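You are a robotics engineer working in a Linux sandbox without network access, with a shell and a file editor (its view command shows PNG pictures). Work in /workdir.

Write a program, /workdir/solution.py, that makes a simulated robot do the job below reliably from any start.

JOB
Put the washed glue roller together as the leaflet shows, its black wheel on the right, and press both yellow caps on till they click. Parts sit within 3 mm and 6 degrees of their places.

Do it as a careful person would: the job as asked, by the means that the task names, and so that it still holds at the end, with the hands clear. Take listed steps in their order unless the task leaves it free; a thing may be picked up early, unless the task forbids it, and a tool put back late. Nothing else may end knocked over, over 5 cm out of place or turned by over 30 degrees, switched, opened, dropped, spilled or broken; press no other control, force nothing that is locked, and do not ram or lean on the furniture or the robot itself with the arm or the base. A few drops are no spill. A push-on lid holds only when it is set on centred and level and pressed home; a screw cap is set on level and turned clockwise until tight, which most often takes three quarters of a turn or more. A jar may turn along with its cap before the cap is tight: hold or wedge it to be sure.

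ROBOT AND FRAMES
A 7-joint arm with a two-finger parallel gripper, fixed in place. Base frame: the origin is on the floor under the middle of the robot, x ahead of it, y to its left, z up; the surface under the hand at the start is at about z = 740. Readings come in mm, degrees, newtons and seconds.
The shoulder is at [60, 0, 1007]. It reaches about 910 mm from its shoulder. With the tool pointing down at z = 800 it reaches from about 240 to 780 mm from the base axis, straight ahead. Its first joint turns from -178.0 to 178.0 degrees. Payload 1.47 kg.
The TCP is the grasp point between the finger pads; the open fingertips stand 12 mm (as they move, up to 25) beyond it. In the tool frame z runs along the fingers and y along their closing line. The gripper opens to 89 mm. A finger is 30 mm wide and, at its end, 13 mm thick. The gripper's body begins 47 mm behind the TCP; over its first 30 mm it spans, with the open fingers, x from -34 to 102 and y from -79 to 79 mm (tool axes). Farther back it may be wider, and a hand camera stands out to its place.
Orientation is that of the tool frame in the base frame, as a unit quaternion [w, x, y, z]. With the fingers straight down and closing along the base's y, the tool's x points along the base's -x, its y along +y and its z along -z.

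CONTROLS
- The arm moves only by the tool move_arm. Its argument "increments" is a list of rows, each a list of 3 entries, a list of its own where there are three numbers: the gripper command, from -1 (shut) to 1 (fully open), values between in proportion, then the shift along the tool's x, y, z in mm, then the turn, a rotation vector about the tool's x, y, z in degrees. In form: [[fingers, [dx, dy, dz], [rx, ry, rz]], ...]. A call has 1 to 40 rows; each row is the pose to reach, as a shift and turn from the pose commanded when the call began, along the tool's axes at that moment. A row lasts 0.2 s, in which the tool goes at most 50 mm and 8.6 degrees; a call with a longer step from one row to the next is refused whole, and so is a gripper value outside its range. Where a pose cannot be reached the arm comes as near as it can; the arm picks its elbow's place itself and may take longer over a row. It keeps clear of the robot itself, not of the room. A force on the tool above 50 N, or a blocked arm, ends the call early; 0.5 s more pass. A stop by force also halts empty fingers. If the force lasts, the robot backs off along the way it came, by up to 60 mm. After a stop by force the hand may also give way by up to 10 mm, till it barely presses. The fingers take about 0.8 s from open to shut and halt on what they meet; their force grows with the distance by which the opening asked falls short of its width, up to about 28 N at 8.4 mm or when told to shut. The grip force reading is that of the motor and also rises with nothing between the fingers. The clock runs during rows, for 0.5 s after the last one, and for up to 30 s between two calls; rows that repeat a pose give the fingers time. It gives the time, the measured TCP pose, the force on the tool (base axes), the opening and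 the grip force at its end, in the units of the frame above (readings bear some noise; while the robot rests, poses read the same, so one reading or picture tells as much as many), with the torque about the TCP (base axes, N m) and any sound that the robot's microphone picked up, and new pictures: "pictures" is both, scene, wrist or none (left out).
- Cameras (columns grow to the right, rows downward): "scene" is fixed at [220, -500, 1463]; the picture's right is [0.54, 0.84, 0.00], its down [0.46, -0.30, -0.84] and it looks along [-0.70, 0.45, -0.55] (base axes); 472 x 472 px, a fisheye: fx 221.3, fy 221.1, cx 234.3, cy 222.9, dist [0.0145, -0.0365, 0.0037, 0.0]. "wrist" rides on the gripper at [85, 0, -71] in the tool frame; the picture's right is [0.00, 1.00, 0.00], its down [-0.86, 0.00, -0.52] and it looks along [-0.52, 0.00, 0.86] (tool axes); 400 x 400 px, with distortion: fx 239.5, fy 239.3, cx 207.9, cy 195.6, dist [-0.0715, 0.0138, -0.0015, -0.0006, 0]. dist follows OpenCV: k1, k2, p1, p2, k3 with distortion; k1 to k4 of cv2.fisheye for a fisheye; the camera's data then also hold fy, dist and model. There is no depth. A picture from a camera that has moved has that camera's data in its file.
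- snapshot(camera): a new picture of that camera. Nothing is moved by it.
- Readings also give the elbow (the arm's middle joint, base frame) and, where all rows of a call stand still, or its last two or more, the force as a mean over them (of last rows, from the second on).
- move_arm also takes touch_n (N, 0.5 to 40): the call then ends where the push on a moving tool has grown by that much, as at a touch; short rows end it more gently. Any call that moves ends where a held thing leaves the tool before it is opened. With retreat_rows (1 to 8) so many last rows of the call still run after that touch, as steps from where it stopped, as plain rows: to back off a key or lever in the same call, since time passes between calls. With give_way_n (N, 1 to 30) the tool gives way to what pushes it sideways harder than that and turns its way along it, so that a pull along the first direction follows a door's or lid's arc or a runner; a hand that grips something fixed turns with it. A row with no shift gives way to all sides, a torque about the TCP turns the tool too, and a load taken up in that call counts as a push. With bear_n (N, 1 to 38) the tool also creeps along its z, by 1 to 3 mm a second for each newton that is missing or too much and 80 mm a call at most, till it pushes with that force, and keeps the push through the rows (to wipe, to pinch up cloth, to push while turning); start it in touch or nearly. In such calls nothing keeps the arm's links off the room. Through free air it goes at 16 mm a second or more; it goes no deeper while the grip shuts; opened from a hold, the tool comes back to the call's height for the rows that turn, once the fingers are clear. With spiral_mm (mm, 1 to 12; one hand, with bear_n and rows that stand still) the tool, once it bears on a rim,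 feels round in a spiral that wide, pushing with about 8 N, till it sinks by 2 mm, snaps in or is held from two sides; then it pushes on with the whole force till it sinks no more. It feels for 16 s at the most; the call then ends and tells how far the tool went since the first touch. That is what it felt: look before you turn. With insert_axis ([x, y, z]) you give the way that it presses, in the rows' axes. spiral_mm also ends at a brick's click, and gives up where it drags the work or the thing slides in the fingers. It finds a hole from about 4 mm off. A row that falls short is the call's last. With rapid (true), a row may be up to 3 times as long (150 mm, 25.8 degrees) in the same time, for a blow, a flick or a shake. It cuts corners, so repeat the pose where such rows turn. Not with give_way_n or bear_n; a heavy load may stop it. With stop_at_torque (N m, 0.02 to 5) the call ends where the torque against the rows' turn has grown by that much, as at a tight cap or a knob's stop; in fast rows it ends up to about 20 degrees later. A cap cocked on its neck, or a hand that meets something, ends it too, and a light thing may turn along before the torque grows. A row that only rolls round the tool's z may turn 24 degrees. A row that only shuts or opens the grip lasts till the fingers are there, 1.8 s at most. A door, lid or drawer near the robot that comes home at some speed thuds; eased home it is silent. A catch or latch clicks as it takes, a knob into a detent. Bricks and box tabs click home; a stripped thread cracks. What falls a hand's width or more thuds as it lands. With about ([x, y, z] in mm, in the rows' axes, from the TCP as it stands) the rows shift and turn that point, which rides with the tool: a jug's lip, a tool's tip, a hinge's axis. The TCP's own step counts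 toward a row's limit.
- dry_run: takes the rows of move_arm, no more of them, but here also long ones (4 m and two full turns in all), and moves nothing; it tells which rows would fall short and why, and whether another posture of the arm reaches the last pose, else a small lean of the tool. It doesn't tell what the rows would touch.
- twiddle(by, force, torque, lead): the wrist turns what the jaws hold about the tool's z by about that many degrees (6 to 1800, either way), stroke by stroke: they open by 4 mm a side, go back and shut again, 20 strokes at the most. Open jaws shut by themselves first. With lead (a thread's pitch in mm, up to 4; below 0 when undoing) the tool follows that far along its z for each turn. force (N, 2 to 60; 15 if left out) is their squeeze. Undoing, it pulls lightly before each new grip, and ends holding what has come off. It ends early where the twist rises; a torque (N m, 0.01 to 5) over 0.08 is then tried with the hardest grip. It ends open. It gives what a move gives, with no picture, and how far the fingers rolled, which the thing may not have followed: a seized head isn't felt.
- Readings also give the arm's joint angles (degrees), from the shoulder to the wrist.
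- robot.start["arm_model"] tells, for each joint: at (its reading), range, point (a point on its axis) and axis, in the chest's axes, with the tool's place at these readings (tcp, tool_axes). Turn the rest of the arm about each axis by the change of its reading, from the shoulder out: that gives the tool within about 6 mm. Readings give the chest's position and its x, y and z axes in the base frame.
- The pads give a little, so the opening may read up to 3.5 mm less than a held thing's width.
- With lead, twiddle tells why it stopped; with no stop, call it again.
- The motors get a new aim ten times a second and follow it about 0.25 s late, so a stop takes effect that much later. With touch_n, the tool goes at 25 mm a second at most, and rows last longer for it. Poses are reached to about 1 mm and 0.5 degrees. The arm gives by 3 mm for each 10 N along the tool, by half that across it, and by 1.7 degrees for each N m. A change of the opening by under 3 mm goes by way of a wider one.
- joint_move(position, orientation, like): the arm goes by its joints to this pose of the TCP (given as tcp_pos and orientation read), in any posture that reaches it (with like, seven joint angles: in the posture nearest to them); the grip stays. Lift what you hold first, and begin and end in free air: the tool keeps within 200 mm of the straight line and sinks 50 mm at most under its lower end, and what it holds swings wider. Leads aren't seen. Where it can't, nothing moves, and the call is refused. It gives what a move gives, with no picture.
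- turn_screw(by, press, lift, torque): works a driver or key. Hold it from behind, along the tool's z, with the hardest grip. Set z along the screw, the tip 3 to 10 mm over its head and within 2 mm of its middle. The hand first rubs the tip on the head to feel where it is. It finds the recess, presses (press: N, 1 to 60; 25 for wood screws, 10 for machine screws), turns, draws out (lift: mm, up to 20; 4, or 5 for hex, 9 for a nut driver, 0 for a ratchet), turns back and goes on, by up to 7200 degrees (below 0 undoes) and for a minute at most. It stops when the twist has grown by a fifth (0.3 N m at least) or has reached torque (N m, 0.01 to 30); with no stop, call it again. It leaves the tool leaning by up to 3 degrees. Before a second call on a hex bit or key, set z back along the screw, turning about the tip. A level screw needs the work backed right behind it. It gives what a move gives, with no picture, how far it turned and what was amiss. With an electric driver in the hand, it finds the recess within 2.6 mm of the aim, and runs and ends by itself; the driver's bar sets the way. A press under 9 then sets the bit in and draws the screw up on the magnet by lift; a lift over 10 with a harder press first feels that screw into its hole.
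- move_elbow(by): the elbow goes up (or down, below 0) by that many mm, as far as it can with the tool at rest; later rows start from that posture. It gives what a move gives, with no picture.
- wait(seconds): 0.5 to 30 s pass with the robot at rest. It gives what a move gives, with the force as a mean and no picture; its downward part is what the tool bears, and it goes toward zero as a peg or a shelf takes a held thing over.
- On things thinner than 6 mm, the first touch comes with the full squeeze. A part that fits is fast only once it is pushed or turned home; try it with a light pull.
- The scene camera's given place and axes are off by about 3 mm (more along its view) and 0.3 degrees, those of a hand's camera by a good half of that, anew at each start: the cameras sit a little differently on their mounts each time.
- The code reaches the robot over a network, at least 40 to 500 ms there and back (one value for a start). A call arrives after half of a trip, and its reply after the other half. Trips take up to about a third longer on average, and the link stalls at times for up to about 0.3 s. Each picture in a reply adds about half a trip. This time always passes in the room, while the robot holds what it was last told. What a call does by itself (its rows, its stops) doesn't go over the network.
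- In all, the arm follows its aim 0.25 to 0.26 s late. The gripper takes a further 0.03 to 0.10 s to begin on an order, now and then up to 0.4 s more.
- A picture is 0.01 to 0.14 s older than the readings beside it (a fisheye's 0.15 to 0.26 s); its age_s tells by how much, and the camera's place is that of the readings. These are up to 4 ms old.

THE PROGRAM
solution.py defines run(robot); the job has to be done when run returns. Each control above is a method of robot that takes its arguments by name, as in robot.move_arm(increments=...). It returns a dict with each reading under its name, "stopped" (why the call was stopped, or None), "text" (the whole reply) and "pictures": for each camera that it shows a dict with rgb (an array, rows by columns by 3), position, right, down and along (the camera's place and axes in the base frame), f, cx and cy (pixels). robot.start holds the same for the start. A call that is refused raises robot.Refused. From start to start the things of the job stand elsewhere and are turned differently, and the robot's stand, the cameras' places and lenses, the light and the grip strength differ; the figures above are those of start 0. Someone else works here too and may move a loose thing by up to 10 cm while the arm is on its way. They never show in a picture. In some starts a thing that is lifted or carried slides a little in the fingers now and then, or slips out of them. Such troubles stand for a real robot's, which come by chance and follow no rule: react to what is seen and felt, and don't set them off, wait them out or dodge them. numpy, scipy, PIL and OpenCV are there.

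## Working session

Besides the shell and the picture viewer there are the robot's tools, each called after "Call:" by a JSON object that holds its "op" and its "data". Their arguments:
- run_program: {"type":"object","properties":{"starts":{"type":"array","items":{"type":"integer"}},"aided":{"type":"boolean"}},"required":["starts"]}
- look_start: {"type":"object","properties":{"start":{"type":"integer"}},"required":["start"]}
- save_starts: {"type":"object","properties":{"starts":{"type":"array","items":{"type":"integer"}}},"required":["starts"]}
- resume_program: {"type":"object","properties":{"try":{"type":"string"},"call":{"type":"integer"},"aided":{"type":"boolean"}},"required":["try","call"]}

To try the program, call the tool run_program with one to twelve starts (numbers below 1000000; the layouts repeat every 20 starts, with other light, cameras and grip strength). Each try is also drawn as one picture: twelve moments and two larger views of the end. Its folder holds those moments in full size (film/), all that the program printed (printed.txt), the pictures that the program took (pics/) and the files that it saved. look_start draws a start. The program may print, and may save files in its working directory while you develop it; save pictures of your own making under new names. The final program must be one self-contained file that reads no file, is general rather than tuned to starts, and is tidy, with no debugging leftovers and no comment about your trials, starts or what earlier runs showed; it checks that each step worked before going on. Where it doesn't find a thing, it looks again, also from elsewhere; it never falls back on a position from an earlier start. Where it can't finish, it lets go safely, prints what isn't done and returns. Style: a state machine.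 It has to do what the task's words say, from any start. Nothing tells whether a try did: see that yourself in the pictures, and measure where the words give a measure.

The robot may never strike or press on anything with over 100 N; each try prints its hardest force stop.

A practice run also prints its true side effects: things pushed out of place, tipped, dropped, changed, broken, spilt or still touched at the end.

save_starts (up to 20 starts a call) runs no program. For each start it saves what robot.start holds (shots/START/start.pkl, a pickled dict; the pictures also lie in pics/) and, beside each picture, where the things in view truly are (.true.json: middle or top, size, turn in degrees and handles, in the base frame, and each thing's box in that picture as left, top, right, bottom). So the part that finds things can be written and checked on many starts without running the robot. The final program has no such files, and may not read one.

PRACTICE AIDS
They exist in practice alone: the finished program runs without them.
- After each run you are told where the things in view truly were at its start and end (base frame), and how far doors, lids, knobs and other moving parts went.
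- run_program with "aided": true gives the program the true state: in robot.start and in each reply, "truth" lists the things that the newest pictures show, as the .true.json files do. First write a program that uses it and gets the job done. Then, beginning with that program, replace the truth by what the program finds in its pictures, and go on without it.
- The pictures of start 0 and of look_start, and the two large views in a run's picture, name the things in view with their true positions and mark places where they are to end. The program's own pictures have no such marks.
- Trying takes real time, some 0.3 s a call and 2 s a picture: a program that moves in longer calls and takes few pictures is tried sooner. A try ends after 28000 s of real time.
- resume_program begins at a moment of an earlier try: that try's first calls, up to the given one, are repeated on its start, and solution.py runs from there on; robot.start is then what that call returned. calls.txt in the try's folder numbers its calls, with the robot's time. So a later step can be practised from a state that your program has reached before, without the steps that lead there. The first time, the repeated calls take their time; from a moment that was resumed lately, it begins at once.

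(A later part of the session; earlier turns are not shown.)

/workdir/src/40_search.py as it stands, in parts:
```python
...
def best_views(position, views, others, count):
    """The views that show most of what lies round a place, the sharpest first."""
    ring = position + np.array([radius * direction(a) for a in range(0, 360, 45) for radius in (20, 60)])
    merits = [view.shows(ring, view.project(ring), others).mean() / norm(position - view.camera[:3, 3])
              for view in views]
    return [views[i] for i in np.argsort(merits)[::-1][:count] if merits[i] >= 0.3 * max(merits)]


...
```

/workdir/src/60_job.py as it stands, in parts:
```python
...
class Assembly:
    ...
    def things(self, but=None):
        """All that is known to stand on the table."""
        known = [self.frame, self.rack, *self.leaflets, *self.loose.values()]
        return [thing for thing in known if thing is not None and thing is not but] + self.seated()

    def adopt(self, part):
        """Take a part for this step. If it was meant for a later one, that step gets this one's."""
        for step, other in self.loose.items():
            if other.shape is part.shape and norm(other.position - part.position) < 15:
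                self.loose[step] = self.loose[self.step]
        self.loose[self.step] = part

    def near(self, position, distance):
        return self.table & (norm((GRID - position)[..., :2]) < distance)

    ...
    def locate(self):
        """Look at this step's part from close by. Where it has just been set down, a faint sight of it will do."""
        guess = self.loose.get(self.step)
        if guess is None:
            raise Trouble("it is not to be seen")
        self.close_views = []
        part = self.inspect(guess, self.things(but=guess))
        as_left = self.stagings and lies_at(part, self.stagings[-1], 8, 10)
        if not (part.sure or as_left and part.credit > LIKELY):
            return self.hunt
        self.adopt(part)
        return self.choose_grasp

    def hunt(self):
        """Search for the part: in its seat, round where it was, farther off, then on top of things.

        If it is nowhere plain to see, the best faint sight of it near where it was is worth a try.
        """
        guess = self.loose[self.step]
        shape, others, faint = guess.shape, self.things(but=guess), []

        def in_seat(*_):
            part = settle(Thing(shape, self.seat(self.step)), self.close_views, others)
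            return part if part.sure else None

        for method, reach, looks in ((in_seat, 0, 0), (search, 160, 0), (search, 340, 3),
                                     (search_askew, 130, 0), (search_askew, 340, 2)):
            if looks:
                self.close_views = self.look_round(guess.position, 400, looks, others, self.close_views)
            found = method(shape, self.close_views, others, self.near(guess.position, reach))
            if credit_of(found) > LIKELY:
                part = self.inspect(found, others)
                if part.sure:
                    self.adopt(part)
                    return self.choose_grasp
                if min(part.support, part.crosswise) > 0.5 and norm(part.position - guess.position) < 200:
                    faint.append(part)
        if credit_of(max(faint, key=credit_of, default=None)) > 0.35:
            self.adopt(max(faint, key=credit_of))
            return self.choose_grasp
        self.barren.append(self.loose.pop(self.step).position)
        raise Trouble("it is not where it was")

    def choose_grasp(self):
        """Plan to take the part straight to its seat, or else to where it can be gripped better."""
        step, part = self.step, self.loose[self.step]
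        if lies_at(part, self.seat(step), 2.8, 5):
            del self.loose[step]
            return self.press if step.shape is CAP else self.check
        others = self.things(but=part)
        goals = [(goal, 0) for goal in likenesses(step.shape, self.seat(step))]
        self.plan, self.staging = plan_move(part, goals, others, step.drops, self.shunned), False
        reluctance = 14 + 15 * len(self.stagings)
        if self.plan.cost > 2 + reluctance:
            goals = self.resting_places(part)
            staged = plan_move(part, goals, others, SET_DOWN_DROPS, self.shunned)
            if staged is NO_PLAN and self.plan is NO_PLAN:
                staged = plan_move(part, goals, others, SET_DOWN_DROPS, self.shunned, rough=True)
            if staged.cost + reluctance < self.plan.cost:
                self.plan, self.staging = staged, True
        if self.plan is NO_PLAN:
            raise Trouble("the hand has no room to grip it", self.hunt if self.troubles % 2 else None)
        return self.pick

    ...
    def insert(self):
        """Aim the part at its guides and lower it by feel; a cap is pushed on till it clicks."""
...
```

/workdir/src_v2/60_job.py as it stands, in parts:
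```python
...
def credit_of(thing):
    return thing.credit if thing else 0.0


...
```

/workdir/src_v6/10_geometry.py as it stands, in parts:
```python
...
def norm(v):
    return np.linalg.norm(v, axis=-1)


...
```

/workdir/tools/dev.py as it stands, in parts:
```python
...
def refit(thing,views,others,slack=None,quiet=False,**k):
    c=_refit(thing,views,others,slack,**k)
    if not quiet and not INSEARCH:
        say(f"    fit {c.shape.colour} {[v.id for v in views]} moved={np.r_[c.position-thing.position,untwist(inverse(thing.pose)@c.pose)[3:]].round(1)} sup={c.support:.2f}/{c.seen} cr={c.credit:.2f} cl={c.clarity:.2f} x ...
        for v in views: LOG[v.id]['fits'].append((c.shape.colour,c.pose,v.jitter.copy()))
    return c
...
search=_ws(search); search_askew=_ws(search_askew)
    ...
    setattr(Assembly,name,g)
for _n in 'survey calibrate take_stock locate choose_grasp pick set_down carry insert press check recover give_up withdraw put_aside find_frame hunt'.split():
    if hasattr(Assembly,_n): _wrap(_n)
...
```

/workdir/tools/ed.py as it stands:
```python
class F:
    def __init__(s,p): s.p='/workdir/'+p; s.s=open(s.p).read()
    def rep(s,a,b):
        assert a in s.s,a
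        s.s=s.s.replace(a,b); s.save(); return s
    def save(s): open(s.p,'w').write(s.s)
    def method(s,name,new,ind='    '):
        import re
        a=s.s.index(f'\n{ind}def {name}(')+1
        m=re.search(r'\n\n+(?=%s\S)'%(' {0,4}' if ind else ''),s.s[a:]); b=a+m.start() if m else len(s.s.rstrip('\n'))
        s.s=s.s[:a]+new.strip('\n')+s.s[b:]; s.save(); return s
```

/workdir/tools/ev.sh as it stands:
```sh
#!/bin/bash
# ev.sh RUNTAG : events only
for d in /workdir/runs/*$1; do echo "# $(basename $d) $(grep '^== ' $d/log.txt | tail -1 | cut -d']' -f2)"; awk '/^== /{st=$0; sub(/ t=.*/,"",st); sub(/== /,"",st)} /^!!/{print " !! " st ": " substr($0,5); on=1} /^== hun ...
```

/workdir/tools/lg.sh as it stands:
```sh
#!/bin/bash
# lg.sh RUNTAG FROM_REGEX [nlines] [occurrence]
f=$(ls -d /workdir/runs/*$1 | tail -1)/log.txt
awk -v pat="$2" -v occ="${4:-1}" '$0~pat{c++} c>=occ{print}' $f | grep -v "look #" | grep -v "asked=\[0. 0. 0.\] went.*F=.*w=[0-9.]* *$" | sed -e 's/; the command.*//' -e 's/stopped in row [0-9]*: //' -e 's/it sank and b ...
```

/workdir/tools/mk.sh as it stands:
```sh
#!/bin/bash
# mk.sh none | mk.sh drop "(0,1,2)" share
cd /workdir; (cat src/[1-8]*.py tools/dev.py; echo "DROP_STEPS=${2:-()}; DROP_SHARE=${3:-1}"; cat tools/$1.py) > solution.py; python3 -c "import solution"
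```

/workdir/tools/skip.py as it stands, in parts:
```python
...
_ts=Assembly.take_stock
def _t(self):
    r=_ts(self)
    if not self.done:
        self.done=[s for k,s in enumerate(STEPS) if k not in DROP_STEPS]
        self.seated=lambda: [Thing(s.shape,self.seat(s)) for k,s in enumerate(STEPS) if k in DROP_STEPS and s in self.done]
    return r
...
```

```bash
cd /workdir && for s in 149 142 144; do tools/ev.sh 034_start$s | cut -c1-135; done; tools/lg.sh 034_start149 "== choose_grasp" 14 2
```

```text
# 034_start149  t=317.1 cpu=49
 WILL DROP {0}
 DROP at row 19/27 [261. 508. 914.]
 search grey -> [205.3 525.8 754.] up=[0. -0. 1.] sup=0.94 cr=0.66 cl=0.51 x=0.93 3s
 inspect #16 [205.8 526.3 754.3] up=[0. -0. 1.] sup=0.95 cr=0.69 cl=0.52 x=0.96 TRUE ([206, 526, 754], 0)
 plan w=56+9 lean=12/12 drop=0 cost=4.4 staging=False at=[202. 527. 778.] goalup=[0. 0. 1.]
 !! pick [trough]: ('the hand met something on its way')
 inspect #20 [203.4 526.2 754.1] up=[0. 0. 1.] sup=0.96 cr=0.67 cl=0.55 x=0.96 TRUE ([204, 527, 754], 0)
 plan w=56+9 lean=12/12 drop=0 cost=7.3 staging=False at=[200. 527. 778.] goalup=[0. 0. 1.]
 !! pick [trough]: ('the hand met something on its way')
 inspect #24 [204. 527.7 754.6] up=[0.01 -0. 1.] sup=0.97 cr=0.69 cl=0.55 x=0.97 TRUE ([204, 528, 754], 0)
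 plan w=56+9 lean=12/12 drop=0 cost=9.2 staging=False at=[191. 517. 778.] goalup=[0. 0. 1.]
 !! pick [trough]: ('the hand met something on its way')
 inspect #28 [202.7 527.9 754.3] up=[0. 0. 1.] sup=0.96 cr=0.68 cl=0.56 x=0.97 TRUE ([203, 528, 754], 0)
 plan w=56+9 lean=12/12 drop=0 cost=11.2 staging=False at=[199. 529. 778.] goalup=[0. 0. 1.]
 !! pick [trough]: ('the hand met something on its way')
 inspect #32 [202.6 528.2 754.2] up=[0. -0. 1.] sup=0.97 cr=0.71 cl=0.55 x=0.97 TRUE ([203, 529, 754], 0)
 plan w=56+9 lean=12/12 drop=0 cost=12.4 staging=False at=[190. 517. 778.] goalup=[0. 0. 1.]
 !! pick [trough]: ('the hand met something on its way')
 inspect #36 [202.6 528.2 754.4] up=[0.01 -0. 1.] sup=0.97 cr=0.68 cl=0.55 x=0.97 TRUE ([203, 529, 754], 0)
 plan w=56+9 lean=12/12 drop=0 cost=15.2 staging=False at=[202. 527. 778.] goalup=[0. 0. 1.]
# 034_start142  t=397.0 cpu=133
 WILL DROP {0}
 DROP at row 7/15 [257. 457. 913.]
 search grey -> [247.4 445.2 767.7] up=[0. 1. -0.] sup=0.65 cr=0.52 cl=0.32 x=0.45 11s
 inspect #17 [234.6 428.5 769.5] up=[0. 0.99 -0.14] sup=0.65 cr=0.47 cl=0.40 x=0.54 TRUE ([237, 437, 761], 15)
 search grey -> [261. 451.9 767.7] up=[-0. 1. -0.] sup=0.64 cr=0.53 cl=0.29 x=0.55 14s
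 inspect #22 [256.4 439. 771.5] up=[0.03 0.99 -0.15] sup=0.60 cr=0.53 cl=0.37 x=0.29 TRUE ([237, 437, 761], 15)
 search_askew grey -> [235.8 443.2 772.2] up=[0.01 0.58 -0.81] sup=0.89 cr=0.72 cl=0.64 x=0.48 39s
 inspect #24 [231.2 439. 771.1] up=[0. -0.58 0.82] sup=0.60 cr=0.40 cl=0.36 x=0.46 TRUE ([237, 437, 761], 15)
 search_askew grey -> [246.8 412.4 731.5] up=[0.86 0.38 0.35] sup=0.75 cr=0.69 cl=0.48 x=0.24 37s
 inspect #28 [250.5 412.6 809.] up=[0.93 0.2 0.3] sup=0.48 cr=0.44 cl=0.32 x=0.59 TRUE ([237, 437, 761], 15)
 plan w=28+20 lean=53/37 drop=0 cost=61.7 staging=True at=[190. 399. 806.] goalup=[-1. 0. 0.]
 !! pick [trough]: ('it is not where it was')
 inspect #32 [239. 437. 770.9] up=[0. 0.94 -0.33] sup=0.78 cr=0.63 cl=0.45 x=0.67 TRUE ([237, 437, 761], 15)
 plan w=28+20 lean=62/30 drop=0 cost=63.9 staging=True at=[197. 402. 804.] goalup=[-1. 0. 0.]
 !! pick [trough]: ('the fingers did not close on it')
 inspect #36 [237.2 439.1 771.9] up=[0.01 -0.86 0.52] sup=0.51 cr=0.37 cl=0.27 x=0.57 TRUE ([233, 451, 760], 10)
 search grey -> [231. 449.8 754.] up=[0. -0. 1.] sup=0.72 cr=0.56 cl=0.39 x=0.70 2s
 inspect #38 [233. 451.3 760.2] up=[0.03 -0.17 0.99] sup=0.92 cr=0.68 cl=0.60 x=0.88 TRUE ([233, 451, 760], 10)
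 plan w=56+9 lean=15/10 drop=0 cost=2.3 staging=False at=[230. 454. 784.] goalup=[0. 0. 1.]
# 034_start144  t=288.9 cpu=43
 !! pick [trough]: ('it is not where it was')
 inspect #15 [372.1 321.9 764.8] up=[0.02 -0.32 -0.95] sup=0.59 cr=0.42 cl=0.37 x=0.46 TRUE ([388, 375, 754], 0)
 search grey -> [388. 374.8 753.9] up=[-0. 0. 1.] sup=0.92 cr=0.57 cl=0.55 x=0.92 3s
 inspect #17 [387.7 374.6 754.1] up=[-0. -0. 1.] sup=0.91 cr=0.60 cl=0.51 x=0.87 TRUE ([388, 375, 754], 0)
 plan w=56+20 lean=12/12 drop=0 cost=1.3 staging=False at=[386. 375. 778.] goalup=[0. -0. 1.]
 WILL DROP {0}
 DROP at row 6/13 [440. 237. 913.]
 inspect #22 [445.6 210.9 754.] up=[-0. 0. -1.] sup=0.16 cr=0.10 cl=0.09 x=0.01 TRUE ([427, 244, 754], 0)
 search grey -> [426.9 243.8 753.9] up=[0. -0. 1.] sup=0.98 cr=0.70 cl=0.54 x=0.97 3s
 inspect #24 [426.7 244. 754.1] up=[0. 0. 1.] sup=0.98 cr=0.70 cl=0.54 x=0.97 TRUE ([427, 244, 754], 0)
 plan w=56+9 lean=6/6 drop=0 cost=9.6 staging=True at=[427. 227. 773.] goalup=[0. 0. 1.]
 !! pick [trough]: ('the hand met something on its way')
 inspect #28 [427.2 242.5 754.1] up=[0. 0. 1.] sup=0.89 cr=0.57 cl=0.48 x=0.76 TRUE ([427, 244, 754], 0)
 plan w=56+20 lean=6/6 drop=0 cost=6.8 staging=True at=[436. 198. 773.] goalup=[0. 0. 1.]
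 inspect #33 [599.4 307.8 754.1] up=[-0. -0. 1.] sup=0.98 cr=0.73 cl=0.54 x=0.97 TRUE ([599, 307, 754], 0)
 plan w=56+20 lean=12/12 drop=0 cost=1.3 staging=False at=[598. 307. 778.] goalup=[-0. 0. 1.]
== choose_grasp [trough] t=95.4 cpu=24
 misfit 145.8 mm 70.1 deg [-129. 66.8 -12.]
 plan w=56+9 lean=12/12 drop=0 cost=4.4 staging=False at=[202. 527. 778.] goalup=[0. 0. 1.]
== pick [trough] t=95.4 cpu=25
 fit grey [17] moved=[0.2 0.6 -0.1 -0. -0. -0.2] sup=0.99/232 cr=0.80 cl=0.59 x=0.96
 fit grey [17] moved=[-0. 0. 0.1 -0. -0.2 0.] sup=0.99/232 cr=0.80 cl=0.59 x=0.96
 mv t=107.9 {touch_n: 5} asked=[6.4 6.8 -48.5] went=[7.8 4.4 -48.9] F=[0.1, -0.1, -0.1] w=64.5 
 fit grey [18] moved=[-0.7 -1.5 0.3 -0. -0. 0.2] sup=0.85/242 cr=0.62 cl=0.54 x=0.80
 fit grey [18] moved=[-0.1 -0.1 0.3 -0.1 -0.4 0.] sup=0.93/242 cr=0.68 cl=0.55 x=0.95
 mv t=110.6 {touch_n: 5} asked=[2. 4.2 -21.5] went=[0.7 5.6 -16.3] F=[-0.8, 0.3, 0.5] w=64.8 TOUCH
!! Trouble(the hand met something on its way)
== recover [trough] t=110.6 cpu=25
 mv t=116.7 {give_way_n: 3, touch_n: 20} asked=[0. 0. 106.9] went=[0.4 -0.5 104.8] F=[-0.1, -0.8, 0.1] w=64.3 
== locate [trough] t=116.7 cpu=25
```

```bash
cd /workdir && python3 - <<'E'
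import sys; sys.path.insert(0,'tools')
from ed import F
f=F('src/60_job.py')
f.rep('''        self.adopt(part)
        return self.choose_grasp

    def hunt''','''        self.adopt(part)
        return self.review if self.troubles else self.choose_grasp

    def hunt''')
f.rep('''                    self.adopt(part)
                    return self.choose_grasp
''','''                    self.adopt(part)
                    return self.review
''')
f.rep('''        if credit_of(max(faint, key=credit_of, default=None)) > 0.35:
            self.adopt(max(faint, key=credit_of))
            return self.choose_grasp
''','''        part = max(faint, key=credit_of, default=None)
        if credit_of(part) > 0.35:
            self.adopt(part)
            return self.review
''')
f.rep('''    def choose_grasp(self):''','''    def review(self):
        """See whether the loose parts beside this one still lie where they did."""
        place = self.loose[self.step].position
        for step, old in self.loose.items():
            if step is not self.step and norm(old.position - place) < 140:
                others = self.things(but=old)
                views = best_views(old.position, self.close_views, others, 4)
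                seen = refit(old, views, others)
                if not seen.sure:
                    seen = search(old.shape, views, others, self.near(old.position, 100))
                self.loose[step] = seen if seen and seen.sure else old
        return self.choose_grasp

    def choose_grasp(self):''')
F('tools/dev.py').rep("find_frame hunt'","find_frame hunt review'")
E
tools/mk.sh dropskip "(0,)" 0.4; sed -i 's/^def _t(self):/def _t(self):/' tools/skip.py; grep -n "self.loose" tools/skip.py
```

```text
(no output)
```

Call:
{"op": "run_program", "data": {"starts": [149], "aided": true}}

```text
start 149: the program ran to its end; ended at 306 s after 120 calls; force stops 0; side effects: none; picture: runs/035_start149/film.png
truly, at the start (base frame, mm): roller frame middle [332.0, 447.0, 793.0], turned -17.0 degrees; glue trough middle [16.0, 578.0, 754.0], turned 150.0 degrees; glue wiper middle [522.0, 324.0, 774.0], turned -45.0 degrees; brass roller middle [419.0, 208.0, 778.0], turned -45.0 degrees; rubber roller middle [469.0, 271.0, 774.0], turned -45.0 degrees; feed shelf middle [80.0, 649.0, 745.0], turned 139.0 degrees; bearing cap middle [246.0, 671.0, 750.0], turned -102.0 degrees; bearing cap middle [188.0, 513.0, 750.0], turned 89.0 degrees
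truly, at the end (base frame, mm): roller frame middle [332.0, 447.0, 793.0], turned -17.0 degrees; glue trough middle [334.0, 460.0, 766.0], turned -16.0 degrees; glue wiper middle [522.0, 324.0, 774.0], turned -45.0 degrees; brass roller middle [419.0, 208.0, 778.0], turned -45.0 degrees; rubber roller middle [469.0, 271.0, 774.0], turned -45.0 degrees; feed shelf middle [80.0, 649.0, 745.0], turned 139.0 degrees; bearing cap middle [246.0, 671.0, 750.0], turned -102.0 degrees; bearing cap middle [180.0, 516.0, 750.0], turned 80.0 degrees; roller leaflet middle [571.0, 602.0, 873.0], turned -49.0 degrees
trough: it slipped out of the fingers
The glue roller is put together.
```

```bash
cd /workdir && tools/ev.sh 035_start149 | cut -c1-135; tools/lg.sh 035_start149 "== review" 8
```

```text
# 035_start149  t=302.6 cpu=82
 WILL DROP {0}
 DROP at row 18/27 [249. 515. 914.]
 search grey -> [220.8 490.6 753.6] up=[0. -0. -1.] sup=0.70 cr=0.48 cl=0.43 x=0.58 9s
 inspect #16 [225.4 498.1 764.5] up=[-0. -0.27 0.96] sup=0.54 cr=0.40 cl=0.31 x=0.29 TRUE ([228, 503, 761], 15)
 search grey -> [228.2 519.9 753.5] up=[-0. -0. -1.] sup=0.69 cr=0.53 cl=0.33 x=0.42 12s
 inspect #21 [232.6 515.5 762.4] up=[0. -0.26 0.97] sup=0.64 cr=0.49 cl=0.33 x=0.36 TRUE ([228, 503, 761], 15)
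 search_askew grey -> [227.8 504.5 765.6] up=[-0. 0.27 -0.96] sup=0.94 cr=0.46 cl=0.55 x=0.95 32s
 inspect #23 [228.3 503.8 764.4] up=[0. -0.28 0.96] sup=0.83 cr=0.60 cl=0.45 x=0.80 TRUE ([228, 503, 761], 15)
 plan w=56+9 lean=20/12 drop=0 cost=9.8 staging=True at=[202. 463. 786.] goalup=[0. 0. 1.]
 inspect #28 [588.5 129.6 754.6] up=[-0. -0. 1.] sup=0.93 cr=0.89 cl=0.53 x=0.97 TRUE ([589, 129, 754], 0)
 plan w=56+20 lean=12/12 drop=0 cost=1.3 staging=False at=[587. 129. 779.] goalup=[-0. 0. 1.]
== review [trough] t=178.4 cpu=73
 fit yellow [14, 23, 16, 21] moved=[-5.1 2.2 -0.1 -0. -0. -7.] sup=0.80/429 cr=0.76 cl=0.51 x=0.85
== choose_grasp [trough] t=178.4 cpu=73
 misfit 115.9 mm 87.0 deg [-107. 44.5 -2.1]
 plan w=56+9 lean=20/12 drop=0 cost=9.8 staging=True at=[202. 463. 786.] goalup=[0. 0. 1.]
== pick [trough] t=178.4 cpu=75
 fit grey [24] moved=[0.9 0.4 -0.3 0. 0.1 -0.3] sup=0.75/232 cr=0.65 cl=0.46 x=0.81
 fit grey [24] moved=[-0.1 -1.3 -2.8 0.9 -0. 0.2] sup=0.99/232 cr=0.84 cl=0.60 x=0.96
```

```bash
cd /workdir && cp -r src src_v7 && tools/mk.sh none
```

```text
(no output)
```

Call:
{"op": "run_program", "data": {"starts": [152,153,154,155,156,157,158,159,160,162,163,164], "aided": true}}

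```text
start 152: the program did not end by itself; ended at 289 s after 166 calls; force stops 0; side effects: none; picture: runs/036_start152/film.png
truly, at the start (base frame, mm): roller frame middle [437.0, 76.0, 793.0], turned -34.0 degrees; glue trough middle [332.0, 374.0, 754.0], turned -48.0 degrees; glue wiper middle [498.0, -140.0, 774.0], turned -90.0 degrees; brass roller middle [344.0, -149.0, 778.0], turned -90.0 degrees; rubber roller middle [424.0, -140.0, 774.0], turned -90.0 degrees; feed shelf middle [480.0, 369.0, 745.0], turned 75.0 degrees; bearing cap middle [688.0, 289.0, 750.0], turned 104.0 degrees; bearing cap middle [502.0, 241.0, 750.0], turned 176.0 degrees; roller leaflet middle [679.0, -39.0, 873.0], turned -85.0 degrees
truly, at the end (base frame, mm): roller frame middle [437.0, 76.0, 793.0], turned -34.0 degrees; glue trough middle [445.0, 86.0, 766.0], turned 145.0 degrees; glue wiper middle [458.0, 108.0, 814.0], turned -34.0 degrees; brass roller middle [452.0, 82.0, 796.0], turned -35.0 degrees; rubber roller middle [445.0, 87.0, 828.0], turned -35.0 degrees; feed shelf middle [480.0, 369.0, 745.0], turned 75.0 degrees; bearing cap middle [502.0, 241.0, 750.0], turned 176.0 degrees; roller leaflet middle [679.0, -39.0, 873.0], turned -85.0 degrees

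start 153: the program ran to its end; ended at 500 s after 265 calls; force stops 0; side effects: none; picture: runs/036_start153/film.png
truly, at the start (base frame, mm): roller frame middle [367.0, 424.0, 793.0], turned -168.0 degrees; glue trough middle [134.0, 529.0, 754.0], turned 82.0 degrees; glue wiper middle [593.0, 324.0, 774.0], turned -45.0 degrees; brass roller middle [490.0, 208.0, 778.0], turned -45.0 degrees; rubber roller middle [540.0, 271.0, 774.0], turned -45.0 degrees; feed shelf middle [313.0, 684.0, 745.0], turned 32.0 degrees; bearing cap middle [168.0, 692.0, 750.0], turned -99.0 degrees; bearing cap middle [378.0, 639.0, 750.0], turned -137.0 degrees
truly, at the end (base frame, mm): roller frame middle [367.0, 424.0, 793.0], turned -168.0 degrees; glue trough middle [370.0, 410.0, 766.0], turned 12.0 degrees; glue wiper middle [374.0, 387.0, 814.0], turned 12.0 degrees; brass roller middle [360.0, 409.0, 796.0], turned -168.0 degrees; rubber roller middle [369.0, 411.0, 828.0], turned 12.0 degrees; feed shelf middle [357.0, 465.0, 811.0], turned 13.0 degrees; bearing cap middle [299.0, 395.0, 849.0], turned -168.0 degrees; bearing cap middle [440.0, 426.0, 849.0], turned -168.0 degrees; roller leaflet middle [670.0, 541.0, 873.0], turned -37.0 degrees
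The glue roller is put together.

start 154: the program ran to its end; ended at 544 s after 293 calls; force stops 0; side effects: none; picture: runs/036_start154/film.png
truly, at the start (base frame, mm): roller frame middle [343.0, 376.0, 793.0], turned 146.0 degrees; glue trough middle [274.0, 581.0, 754.0], turned -44.0 degrees; glue wiper middle [593.0, 324.0, 774.0], turned -45.0 degrees; brass roller middle [490.0, 208.0, 778.0], turned -45.0 degrees; rubber roller middle [540.0, 271.0, 774.0], turned -45.0 degrees; feed shelf middle [404.0, 581.0, 745.0], turned -38.0 degrees; bearing cap middle [267.0, 709.0, 750.0], turned 104.0 degrees; bearing cap middle [347.0, 662.0, 750.0], turned -57.0 degrees
truly, at the end (base frame, mm): roller frame middle [343.0, 376.0, 793.0], turned 146.0 degrees; glue trough middle [336.0, 364.0, 766.0], turned 146.0 degrees; glue wiper middle [322.0, 345.0, 814.0], turned -34.0 degrees; brass roller middle [329.0, 370.0, 796.0], turned 146.0 degrees; rubber roller middle [335.0, 365.0, 828.0], turned -34.0 degrees; feed shelf middle [366.0, 411.0, 811.0], turned 146.0 degrees; bearing cap middle [395.0, 325.0, 849.0], turned 146.0 degrees; bearing cap middle [276.0, 405.0, 849.0], turned -33.0 degrees; roller leaflet middle [522.0, 688.0, 873.0], turned -45.0 degrees
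trough: it is not where it was
The glue roller is put together.

start 155: the program ran to its end; ended at 444 s after 275 calls; force stops 0; side effects: none; picture: runs/036_start155/film.png
truly, at the start (base frame, mm): roller frame middle [256.0, 442.0, 793.0], turned -49.0 degrees; glue trough middle [42.0, 580.0, 754.0], turned 136.0 degrees; glue wiper middle [522.0, 324.0, 774.0], turned -45.0 degrees; brass roller middle [419.0, 208.0, 778.0], turned -45.0 degrees; rubber roller middle [469.0, 271.0, 774.0], turned -45.0 degrees; feed shelf middle [137.0, 615.0, 745.0], turned -30.0 degrees; bearing cap middle [188.0, 753.0, 750.0], turned -11.0 degrees; bearing cap middle [270.0, 602.0, 750.0], turned -45.0 degrees
truly, at the end (base frame, mm): roller frame middle [256.0, 442.0, 793.0], turned -49.0 degrees; glue trough middle [266.0, 452.0, 766.0], turned 131.0 degrees; glue wiper middle [285.0, 466.0, 814.0], turned -49.0 degrees; brass roller middle [273.0, 444.0, 796.0], turned -49.0 degrees; rubber roller middle [267.0, 451.0, 828.0], turned 131.0 degrees; feed shelf middle [224.0, 414.0, 811.0], turned -49.0 degrees; bearing cap middle [220.0, 505.0, 849.0], turned -50.0 degrees; bearing cap middle [314.0, 396.0, 849.0], turned -49.0 degrees
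The glue roller is put together.

start 156: the program ran to its end; ended at 527 s after 292 calls; force stops 0; side effects: none; picture: runs/036_start156/film.png
truly, at the start (base frame, mm): roller frame middle [251.0, 364.0, 793.0], turned 57.0 degrees; glue trough middle [112.0, 511.0, 754.0], turned 173.0 degrees; glue wiper middle [486.0, 288.0, 774.0], turned -45.0 degrees; brass roller middle [384.0, 173.0, 778.0], turned -45.0 degrees; rubber roller middle [434.0, 236.0, 774.0], turned -45.0 degrees; feed shelf middle [12.0, 600.0, 745.0], turned -166.0 degrees; bearing cap middle [223.0, 553.0, 750.0], turned -131.0 degrees; bearing cap middle [278.0, 545.0, 750.0], turned 116.0 degrees
truly, at the end (base frame, mm): roller frame middle [251.0, 364.0, 793.0], turned 57.0 degrees; glue trough middle [239.0, 372.0, 766.0], turned 58.0 degrees; glue wiper middle [218.0, 384.0, 814.0], turned 57.0 degrees; brass roller middle [245.0, 380.0, 796.0], turned 57.0 degrees; rubber roller middle [239.0, 372.0, 828.0], turned 57.0 degrees; feed shelf middle [286.0, 341.0, 811.0], turned -122.0 degrees; bearing cap middle [278.0, 432.0, 849.0], turned -123.0 degrees; bearing cap middle [200.0, 311.0, 849.0], turned -123.0 degrees
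rubber roller: it slipped out of the fingers
The glue roller is put together.

start 157: the program ran to its end; ended at 471 s after 262 calls; force stops 0; side effects: none; picture: runs/036_start157/film.png
truly, at the start (base frame, mm): roller frame middle [303.0, 412.0, 793.0], turned -6.0 degrees; glue trough middle [148.0, 522.0, 754.0], turned 39.0 degrees; glue wiper middle [522.0, 324.0, 774.0], turned -45.0 degrees; brass roller middle [419.0, 208.0, 778.0], turned -45.0 degrees; rubber roller middle [469.0, 271.0, 774.0], turned -45.0 degrees; feed shelf middle [73.0, 626.0, 745.0], turned -7.0 degrees; bearing cap middle [224.0, 647.0, 750.0], turned -92.0 degrees; bearing cap middle [270.0, 619.0, 750.0], turned 177.0 degrees
truly, at the end (base frame, mm): roller frame middle [303.0, 412.0, 793.0], turned -6.0 degrees; glue trough middle [304.0, 426.0, 766.0], turned -6.0 degrees; glue wiper middle [307.0, 449.0, 814.0], turned -5.0 degrees; brass roller middle [313.0, 424.0, 796.0], turned -5.0 degrees; rubber roller middle [305.0, 424.0, 828.0], turned -6.0 degrees; feed shelf middle [299.0, 370.0, 811.0], turned -5.0 degrees; bearing cap middle [232.0, 432.0, 849.0], turned -6.0 degrees; bearing cap middle [376.0, 418.0, 849.0], turned 174.0 degrees; roller leaflet middle [525.0, 593.0, 873.0], turned -46.0 degrees
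The glue roller is put together.

start 158: the program ran to its end; ended at 897 s after 551 calls; force stops 0; side effects: none; picture: runs/036_start158/film.png
truly, at the start (base frame, mm): roller frame middle [407.0, 120.0, 793.0], turned -13.0 degrees; glue trough middle [327.0, 352.0, 754.0], turned -65.0 degrees; glue wiper middle [498.0, -90.0, 774.0], turned -90.0 degrees; brass roller middle [344.0, -99.0, 778.0], turned -90.0 degrees; rubber roller middle [424.0, -90.0, 774.0], turned -90.0 degrees; feed shelf middle [470.0, 304.0, 745.0], turned 89.0 degrees; bearing cap middle [459.0, 444.0, 750.0], turned 116.0 degrees; bearing cap middle [533.0, 336.0, 750.0], turned 71.0 degrees; roller leaflet middle [717.0, 208.0, 873.0], turned -102.0 degrees
truly, at the end (base frame, mm): roller frame middle [407.0, 120.0, 793.0], turned -13.0 degrees; glue trough middle [410.0, 134.0, 766.0], turned 167.0 degrees; glue wiper middle [416.0, 157.0, 814.0], turned -14.0 degrees; brass roller middle [419.0, 131.0, 796.0], turned -13.0 degrees; rubber roller middle [409.0, 133.0, 828.0], turned -13.0 degrees; feed shelf middle [470.0, 304.0, 745.0], turned 89.0 degrees; bearing cap middle [480.0, 116.0, 849.0], turned 167.0 degrees; bearing cap middle [340.0, 150.0, 849.0], turned -14.0 degrees; roller leaflet middle [717.0, 208.0, 873.0], turned -102.0 degrees
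wiper: it does not sit in its place
left cap: it does not sit in its place
left cap: it does not sit in its place
left cap: it does not sit in its place
left cap: it did not go in
left cap: it does not sit in its place
left cap: it does not sit in its place
left cap: it does not sit in its place
left cap: it slipped out of the fingers
left cap: it does not sit in its place
left cap: it does not sit in its place
left cap: it does not sit in its place
left cap: it does not sit in its place
Not done: left cap, shelf

start 159: the program ran to its end; ended at 441 s after 258 calls; force stops 0; side effects: none; picture: runs/036_start159/film.png
truly, at the start (base frame, mm): roller frame middle [258.0, 352.0, 793.0], turned -112.0 degrees; glue trough middle [-13.0, 523.0, 754.0], turned 168.0 degrees; glue wiper middle [473.0, 281.0, 774.0], turned -48.0 degrees; brass roller middle [384.0, 173.0, 778.0], turned -45.0 degrees; rubber roller middle [434.0, 236.0, 774.0], turned -45.0 degrees; feed shelf middle [66.0, 606.0, 745.0], turned -52.0 degrees; bearing cap middle [159.0, 609.0, 750.0], turned -72.0 degrees; bearing cap middle [203.0, 583.0, 750.0], turned 90.0 degrees
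truly, at the end (base frame, mm): roller frame middle [258.0, 352.0, 793.0], turned -112.0 degrees; glue trough middle [270.0, 348.0, 766.0], turned 68.0 degrees; glue wiper middle [293.0, 338.0, 814.0], turned -112.0 degrees; brass roller middle [267.0, 338.0, 796.0], turned -112.0 degrees; rubber roller middle [270.0, 346.0, 828.0], turned 68.0 degrees; feed shelf middle [218.0, 368.0, 811.0], turned -113.0 degrees; bearing cap middle [298.0, 413.0, 849.0], turned -112.0 degrees; bearing cap middle [243.0, 280.0, 849.0], turned 68.0 degrees; roller leaflet middle [458.0, 608.0, 873.0], turned -38.0 degrees
The glue roller is put together.

start 160: the program ran to its end; ended at 502 s after 269 calls; force stops 0; side effects: none; picture: runs/036_start160/film.png
truly, at the start (base frame, mm): roller frame middle [237.0, 458.0, 793.0], turned -79.0 degrees; glue trough middle [17.0, 522.0, 754.0], turned -16.0 degrees; glue wiper middle [451.0, 324.0, 774.0], turned -45.0 degrees; brass roller middle [348.0, 208.0, 778.0], turned -45.0 degrees; rubber roller middle [399.0, 271.0, 774.0], turned -45.0 degrees; feed shelf middle [104.0, 681.0, 745.0], turned 80.0 degrees; bearing cap middle [209.0, 727.0, 750.0], turned -132.0 degrees; bearing cap middle [219.0, 644.0, 750.0], turned 38.0 degrees; letter w block middle [561.0, -18.0, 757.0], turned -43.0 degrees; letter o block middle [606.0, 28.0, 757.0], turned -45.0 degrees; metal spacer middle [651.0, 73.0, 755.0], turned -45.0 degrees; letter e block middle [600.0, -57.0, 757.0], turned -42.0 degrees; letter a block middle [646.0, -12.0, 757.0], turned -45.0 degrees; letter f block middle [691.0, 33.0, 757.0], turned -44.0 degrees; letter e block middle [640.0, -97.0, 757.0], turned -49.0 degrees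; letter e block middle [685.0, -52.0, 757.0], turned -43.0 degrees
truly, at the end (base frame, mm): roller frame middle [237.0, 458.0, 793.0], turned -79.0 degrees; glue trough middle [251.0, 461.0, 766.0], turned -79.0 degrees; glue wiper middle [275.0, 465.0, 814.0], turned -79.0 degrees; brass roller middle [252.0, 452.0, 796.0], turned -79.0 degrees; rubber roller middle [250.0, 460.0, 828.0], turned 101.0 degrees; feed shelf middle [196.0, 450.0, 811.0], turned 100.0 degrees; bearing cap middle [237.0, 532.0, 849.0], turned 100.0 degrees; bearing cap middle [264.0, 390.0, 849.0], turned -79.0 degrees; roller leaflet middle [485.0, 595.0, 873.0], turned -45.0 degrees
The glue roller is put together.

start 162: the program ran to its end; ended at 465 s after 294 calls; force stops 0; side effects: none; picture: runs/036_start162/film.png
truly, at the start (base frame, mm): roller frame middle [355.0, 400.0, 793.0], turned 29.0 degrees; glue trough middle [175.0, 481.0, 754.0], turned -72.0 degrees; glue wiper middle [622.0, 286.0, 774.0], turned -53.0 degrees; brass roller middle [525.0, 173.0, 778.0], turned -45.0 degrees; rubber roller middle [575.0, 236.0, 774.0], turned -45.0 degrees; feed shelf middle [339.0, 627.0, 745.0], turned -38.0 degrees; bearing cap middle [267.0, 564.0, 750.0], turned 97.0 degrees; bearing cap middle [230.0, 686.0, 750.0], turned -158.0 degrees
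truly, at the end (base frame, mm): roller frame middle [355.0, 400.0, 793.0], turned 29.0 degrees; glue trough middle [349.0, 412.0, 766.0], turned -151.0 degrees; glue wiper middle [337.0, 434.0, 814.0], turned 29.0 degrees; brass roller middle [357.0, 417.0, 796.0], turned 28.0 degrees; rubber roller middle [349.0, 412.0, 828.0], turned 29.0 degrees; feed shelf middle [376.0, 363.0, 811.0], turned -151.0 degrees; bearing cap middle [412.0, 447.0, 849.0], turned -151.0 degrees; bearing cap middle [285.0, 378.0, 849.0], turned -151.0 degrees; roller leaflet middle [632.0, 586.0, 873.0], turned -54.0 degrees
rubber roller: it did not go in
The glue roller is put together.

start 163: the program ran to its end; ended at 503 s after 260 calls; force stops 0; side effects: none; picture: runs/036_start163/film.png
truly, at the start (base frame, mm): roller frame middle [357.0, 379.0, 793.0], turned 147.0 degrees; glue trough middle [234.0, 505.0, 754.0], turned -137.0 degrees; glue wiper middle [593.0, 324.0, 774.0], turned -45.0 degrees; brass roller middle [490.0, 208.0, 778.0], turned -45.0 degrees; rubber roller middle [540.0, 271.0, 774.0], turned -45.0 degrees; feed shelf middle [484.0, 478.0, 745.0], turned -39.0 degrees; bearing cap middle [201.0, 598.0, 750.0], turned 2.0 degrees; bearing cap middle [353.0, 550.0, 750.0], turned 27.0 degrees; roller leaflet middle [570.0, 652.0, 873.0], turned -36.0 degrees
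truly, at the end (base frame, mm): roller frame middle [357.0, 379.0, 793.0], turned 147.0 degrees; glue trough middle [350.0, 368.0, 766.0], turned 146.0 degrees; glue wiper middle [336.0, 348.0, 814.0], turned -33.0 degrees; brass roller middle [343.0, 373.0, 796.0], turned 147.0 degrees; rubber roller middle [350.0, 368.0, 828.0], turned 147.0 degrees; feed shelf middle [380.0, 415.0, 811.0], turned -33.0 degrees; bearing cap middle [289.0, 407.0, 849.0], turned -33.0 degrees; bearing cap middle [410.0, 329.0, 849.0], turned -33.0 degrees; roller leaflet middle [570.0, 652.0, 873.0], turned -36.0 degrees
The glue roller is put together.

start 164: the program ran to its end; ended at 437 s after 257 calls; force stops 0; side effects: none; picture: runs/036_start164/film.png
truly, at the start (base frame, mm): roller frame middle [428.0, 67.0, 793.0], turned -83.0 degrees; glue trough middle [368.0, 325.0, 754.0], turned 163.0 degrees; glue wiper middle [498.0, -190.0, 774.0], turned -90.0 degrees; brass roller middle [344.0, -199.0, 778.0], turned -90.0 degrees; rubber roller middle [424.0, -190.0, 774.0], turned -90.0 degrees; feed shelf middle [512.0, 362.0, 745.0], turned -117.0 degrees; bearing cap middle [473.0, 265.0, 750.0], turned 29.0 degrees; bearing cap middle [539.0, 215.0, 750.0], turned 28.0 degrees; roller leaflet middle [705.0, 17.0, 873.0], turned -96.0 degrees
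truly, at the end (base frame, mm): roller frame middle [428.0, 67.0, 793.0], turned -83.0 degrees; glue trough middle [442.0, 68.0, 766.0], turned 97.0 degrees; glue wiper middle [466.0, 72.0, 814.0], turned -83.0 degrees; brass roller middle [442.0, 59.0, 796.0], turned -83.0 degrees; rubber roller middle [442.0, 69.0, 828.0], turned -83.0 degrees; feed shelf middle [385.0, 60.0, 811.0], turned -83.0 degrees; bearing cap middle [450.0, -3.0, 849.0], turned 98.0 degrees; bearing cap middle [432.0, 140.0, 849.0], turned -83.0 degrees; roller leaflet middle [705.0, 17.0, 873.0], turned -96.0 degrees
The glue roller is put together.
```

```bash
cd /workdir; ls runs/036_start152; cat runs/036_start152/printed.txt; tail -3 runs/036_start152/calls.txt | cut -c1-200; tail -8 runs/036_start152/log.txt | cut -c1-170; echo; tools/lg.sh 036_start158 "== insert .left cap" 44 | grep -v "^ fit red"
```

```text
calls.txt
film
film.png
log.txt
pics
printed.txt
solution.py
164 285.5 s snapshot
165 288.8 s move_arm
166 288.9 s snapshot
   mv t=275.0 {'touch_n': 5, 'give_way_n': 2} asked=[  0.   0. -12.] went=[  0.8   0.3 -12. ] F=[1.0, 0.4, -1.4] w=23.5 lift=11.4  
   mv t=277.6 {'touch_n': 6, 'give_way_n': 2} asked=[  0.    0.  -13.4] went=[  1.9  -1.  -11.6] F=[0.4, 0.9, -0.4] w=23.5 lift=0.0  stopped in row 10: TOUCH; the command
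   mv t=279.0 {} asked=[0. 0. 0.] went=[0. 0. 0.] F=[-0.4, -0.5, -0.2] w=29.0  
   mv t=281.8 {'give_way_n': 3, 'touch_n': 20} asked=[ 0.   0.  47.2] went=[-1.3  2.4 48.3] F=[0.0, -0.3, 0.2] w=29.0  
== check [rubber roller] t=281.8 cpu=36
   mv t=283.4 {} asked=[0. 0. 0.] went=[0. 0. 0.] F=[0.3, -0.2, -0.3] w=88.9  
  look #51
  look #52

== insert [left cap] t=405.0 cpu=44
 hand #79 [0.1 0.4 -0.2 -1.2 -0. 0.] sup=0.84 cl=0.45
 mv t=406.9 {touch_n: 8} asked=[-0.6 -0.9 -13.3] went=[-4.6 -2.3 -11.2] F=[0.1, -0.2, -0.3] w=19.4 lift=13.3 
 hand #80 [0.1 0.5 -0.3 -1.2 -0. 0.1] sup=0.76 cl=0.46
 mv t=408.4 {touch_n: 8} asked=[0.9 1.7 -1.8] went=[3.8 1.4 -2.5] F=[-0.4, 0.3, -0.4] w=19.4 lift=10.6 
 hand #81 [0.3 0.7 -0.5 -1.1 -0. 0.2] sup=0.87 cl=0.51
 mv t=409.9 {touch_n: 8} asked=[-0.6 0.5 0.3] went=[-1.1 0.4 2.4] F=[0.4, -0.7, -0.8] w=19.4 lift=12.9 
 hand #82 [0.2 0.7 -0.5 -1. -0. 0.2] sup=0.84 cl=0.49
 mv t=411.4 {touch_n: 8} asked=[-0.8 0.8 -1.5] went=[-0.4 0.3 -2.] F=[0.7, 0.2, -0.5] w=19.4 lift=10.8 
 hand #83 [0.1 0.6 -0.4 -1. -0. 0.1] sup=0.78 cl=0.48
 mv t=414.5 {touch_n: 3} asked=[0. 0. -12.] went=[-1.1 -0.3 -9.] F=[-0.2, -0.2, 0.8] w=19.4 lift=2.0 TOUCH
 mv t=416.3 {bear_n: 20} asked=[0. 0. 0.] went=[0.8 1.3 -1.3] F=[-8.5, -4.6, 18.6] w=19.4 lift=0.7 snap 
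 mv t=419.7 {give_way_n: 3, touch_n: 20} asked=[0. 0. 17.8] went=[1.2 0.2 16.4] F=[0.6, -0.6, 0.3] w=24.3 
== check [left cap] t=419.7 cpu=47
 fit yellow [84, 85] moved=[1.2 -2.1 -4.2 0. 0.3 0.1] sup=0.90/207 cr=0.83 cl=0.54 x=0.89
 misfit 5.0 mm 0.4 deg [0.9 -2.1 -4.5]
!! Trouble(it does not sit in its place)
== recover [left cap] t=427.8 cpu=48
== locate [left cap] t=427.8 cpu=48
 inspect #87 [339.8 149.9 846.2] up=[-0. -0. 1.] sup=0.84 cr=0.77 cl=0.52 x=0.66 TRUE ([340.0, 150.0, 849.0], 0)
== review [left cap] t=435.9 cpu=49
== choose_grasp [left cap] t=435.9 cpu=49
 misfit 5.1 mm 0.8 deg [1.2 -2.3 -4.5]
 plan w=20+20 lean=6/6 drop=0 cost=1.2 staging=False at=[340. 149. 869.] goalup=[-0. 0. 1.]
== pick [left cap] t=435.9 cpu=49
 fit yellow [88] moved=[0.1 -0.1 0.2 -0. -0. 0.2] sup=0.90/88 cr=0.78 cl=0.53 x=0.77
 fit yellow [88] moved=[0.6 1. 2.3 1.1 -2.2 0.4] sup=0.93/110 cr=0.78 cl=0.59 x=0.77
 mv t=443.5 {touch_n: 5} asked=[0. 7.1 -48.6] went=[-0.6 8.5 -48.8] F=[-0.8, -0.4, 0.5] w=40.2 
 fit yellow [89] moved=[-0. 0.2 0.2 0. 0. -0.6] sup=0.68/88 cr=0.57 cl=0.39 x=0.54
 fit yellow [89] moved=[0.7 1.7 3.9 -0.1 -0.4 1.] sup=0.89/93 cr=0.68 cl=0.53 x=0.81
 mv t=445.4 {touch_n: 5} asked=[1.3 3. -17.7] went=[-0.1 4.4 -19.1] F=[0.6, -0.9, 0.0] w=40.2 
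 mv t=446.9 {} asked=[0. 0. 0.] went=[0.3 0. 0.1] F=[0.6, 0.0, 0.2] w=19.3 pop 
 mv t=449.5 {give_way_n: 3, touch_n: 20} asked=[0. 0. 45.] went=[1.1 -0.6 45.5] F=[-0.5, 0.3, -1.2] w=19.3 lift=44.1 
 hand #90 [-0.2 -0.9 0. 1. 0. 0.2] sup=0.84 cl=0.43
== carry [left cap] t=449.5 cpu=50
== insert [left cap] t=451.8 cpu=50
 hand #91 [-0.2 -0.6 0.2 0.5 0. 0.1] sup=0.70 cl=0.34
```

```bash
cd /workdir && ls -la --time-style=full-iso runs/036_start152 runs/036_start153 | cut -c24-; ls -la --time-style=full-iso runs/036_start152/pics | tail -3 | cut -c24-; free -m; dmesg 2>/dev/null | tail -3; grep -E "mount|fit red|misfit|^== check" runs/036_start158/log.txt | sed -e 's/  */ /g' | cut -c1-140 | awk '/mount/||/misfit/||/== check/||/fit red \[[0-9]+, /' | head -50
```

```text
ent   4096 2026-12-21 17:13:04.388631637 +0000 .
ent   4096 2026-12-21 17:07:14.680647342 +0000 ..
ent   3320 1970-01-01 00:00:00.000000000 +0000 calls.txt
ent   4096 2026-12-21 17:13:04.360631638 +0000 film
ent 925755 1970-01-01 00:00:00.000000000 +0000 film.png
ent  14366 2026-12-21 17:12:47.156632411 +0000 log.txt
ent   4096 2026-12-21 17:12:47.148878795 +0000 pics
ent      0 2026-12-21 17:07:06.448704793 +0000 printed.txt
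ent  98563 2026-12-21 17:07:06.031767127 +0000 solution.py



ent     4096 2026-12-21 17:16:07.720623404 +0000 .
ent     4096 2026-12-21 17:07:14.680647342 +0000 ..
ent     5401 1970-01-01 00:00:00.000000000 +0000 calls.txt
ent     4096 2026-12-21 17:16:07.680623406 +0000 film
ent  1016297 1970-01-01 00:00:00.000000000 +0000 film.png
ent 41059267 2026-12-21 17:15:44.572624443 +0000 log.pkl
ent    23408 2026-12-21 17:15:43.492624492 +0000 log.txt
ent    12288 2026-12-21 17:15:42.811739153 +0000 pics
ent       33 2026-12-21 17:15:44.549436862 +0000 printed.txt
ent    98563 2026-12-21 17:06:57.660302406 +0000 solution.py
t 192381 1970-01-01 00:00:00.000000000 +0000 194_wrist.png
t    280 1970-01-01 00:00:00.000000000 +0000 196_wrist.json
t 198450 1970-01-01 00:00:00.000000000 +0000 196_wrist.png
               total        used        free      shared  buff/cache   available
Mem:            3987         283        3789          13          77        3704
Swap:              0           0           0
 fit red [5, 6, 7, 8] moved=[-1.6 1. 0.3 -0. 0.1 0.2] sup=0.48/2554 cr=0.41 cl=0.24 x=0.46
 mount [ 0.79 -0.02 2.34 -0.36 0.05 -0.01] [409.03 133.94 740.48 -0.07 0.11 -13.43] 0.6793092876716795
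 misfit 234.8 mm 51.7 deg [-81.7 219.8 -12.1]
== check [trough] t=98.8 cpu=18
 fit red [24, 25] moved=[0.7 0.6 0.1 0. 0. 0.2] sup=0.75/1096 cr=0.73 cl=0.39 x=0.77
 misfit 0.6 mm 0.5 deg [-0. 0.6 0.1]
 misfit 264.1 mm 76.7 deg [ 82.3 -247.7 -40.8]
== check [wiper] t=154.5 cpu=22
 fit red [34, 35] moved=[-0.2 0.1 -0.2 0. -0. -0. ] sup=0.69/1252 cr=0.67 cl=0.37 x=0.70
 misfit 2.9 mm 0.7 deg [ 0.1 -1.3 -2.5]
 misfit 2.9 mm 0.7 deg [-0.7 -1.3 -2.5]
== check [wiper] t=200.7 cpu=26
 fit red [44, 45] moved=[-0.4 0.4 -0.1 -0. -0. 0.2] sup=0.73/1260 cr=0.71 cl=0.38 x=0.73
 misfit 2.0 mm 0.3 deg [ 0.9 -1. -1.6]
 misfit 234.6 mm 77.0 deg [ -65.3 -224.5 -18.3]
== check [brass roller] t=267.4 cpu=34
 fit red [53, 54] moved=[ 2.6 -1.4 0.5 0. -0. -0.3] sup=0.74/1070 cr=0.71 cl=0.37 x=0.75
 misfit 1.4 mm 0.0 deg [-0.4 0.2 -1.3]
 misfit 229.8 mm 76.6 deg [ 11.7 -222.8 -55. ]
== check [rubber roller] t=319.8 cpu=39
 fit red [63, 64] moved=[-2.7 1.5 -0. -0. -0. 0.1] sup=0.69/1078 cr=0.65 cl=0.38 x=0.62
 misfit 2.4 mm 0.1 deg [-0.4 -1. -2.1]
 misfit 342.0 mm 50.4 deg [-21.6 326.3 -99.9]
== check [right cap] t=365.2 cpu=42
 fit red [72, 73] moved=[ 0. -0.1 0.3 -0. 0. 0. ] sup=0.67/987 cr=0.62 cl=0.36 x=0.53
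 misfit 2.7 mm 3.1 deg [-0.2 -1.1 -2.4]
 misfit 285.6 mm 85.0 deg [ 192.3 185.9 -100.3]
== check [left cap] t=419.7 cpu=47
 fit red [84, 85] moved=[-2.3 0.9 0.2 0. 0. -0.1] sup=0.69/923 cr=0.64 cl=0.35 x=0.58
 misfit 5.0 mm 0.4 deg [ 0.9 -2.1 -4.5]
 misfit 5.1 mm 0.8 deg [ 1.2 -2.3 -4.5]
== check [left cap] t=462.8 cpu=51
 fit red [94, 95] moved=[ 1.3 -0.8 0. -0. 0. 0.1] sup=0.70/901 cr=0.67 cl=0.35 x=0.54
 misfit 3.0 mm 0.9 deg [ 0.4 -1.1 -2.8]
 misfit 3.0 mm 0.9 deg [-0.6 -1.2 -2.7]
== check [left cap] t=516.6 cpu=55
 fit red [104, 105] moved=[-1.4 1.4 0.2 0. 0. -0. ] sup=0.70/924 cr=0.62 cl=0.35 x=0.57
 misfit 5.1 mm 0.6 deg [ 1. -1.9 -4.7]
 misfit 5.3 mm 1.0 deg [ 0.6 -2.5 -4.6]
== check [left cap] t=569.2 cpu=59
 fit red [116, 117] moved=[ 2.8 -1.7 0.1 0. -0. -0.1] sup=0.71/893 cr=0.67 cl=0.36 x=0.78
 misfit 4.0 mm 0.7 deg [-2. -0.6 -3.4]
 misfit 4.3 mm 0.5 deg [-1.8 -0.6 -3.8]
== check [left cap] t=636.8 cpu=64
 fit red [126, 127] moved=[-3.3 1.6 -0. 0. 0. 0.1] sup=0.70/943 cr=0.63 cl=0.36 x=0.54
 misfit 8.3 mm 8.2 deg [-0.9 -2.6 -7.8]
 misfit 15.7 mm 68.6 deg [13.4 -6. -5.5]
== check [left cap] t=687.0 cpu=68
 fit red [137, 138] moved=[-0.4 -0.2 0. -0. 0. -0.1] sup=0.71/905 cr=0.67 cl=0.36 x=0.58
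 misfit 4.6 mm 1.1 deg [ 0.6 -1.7 -4.2]
```

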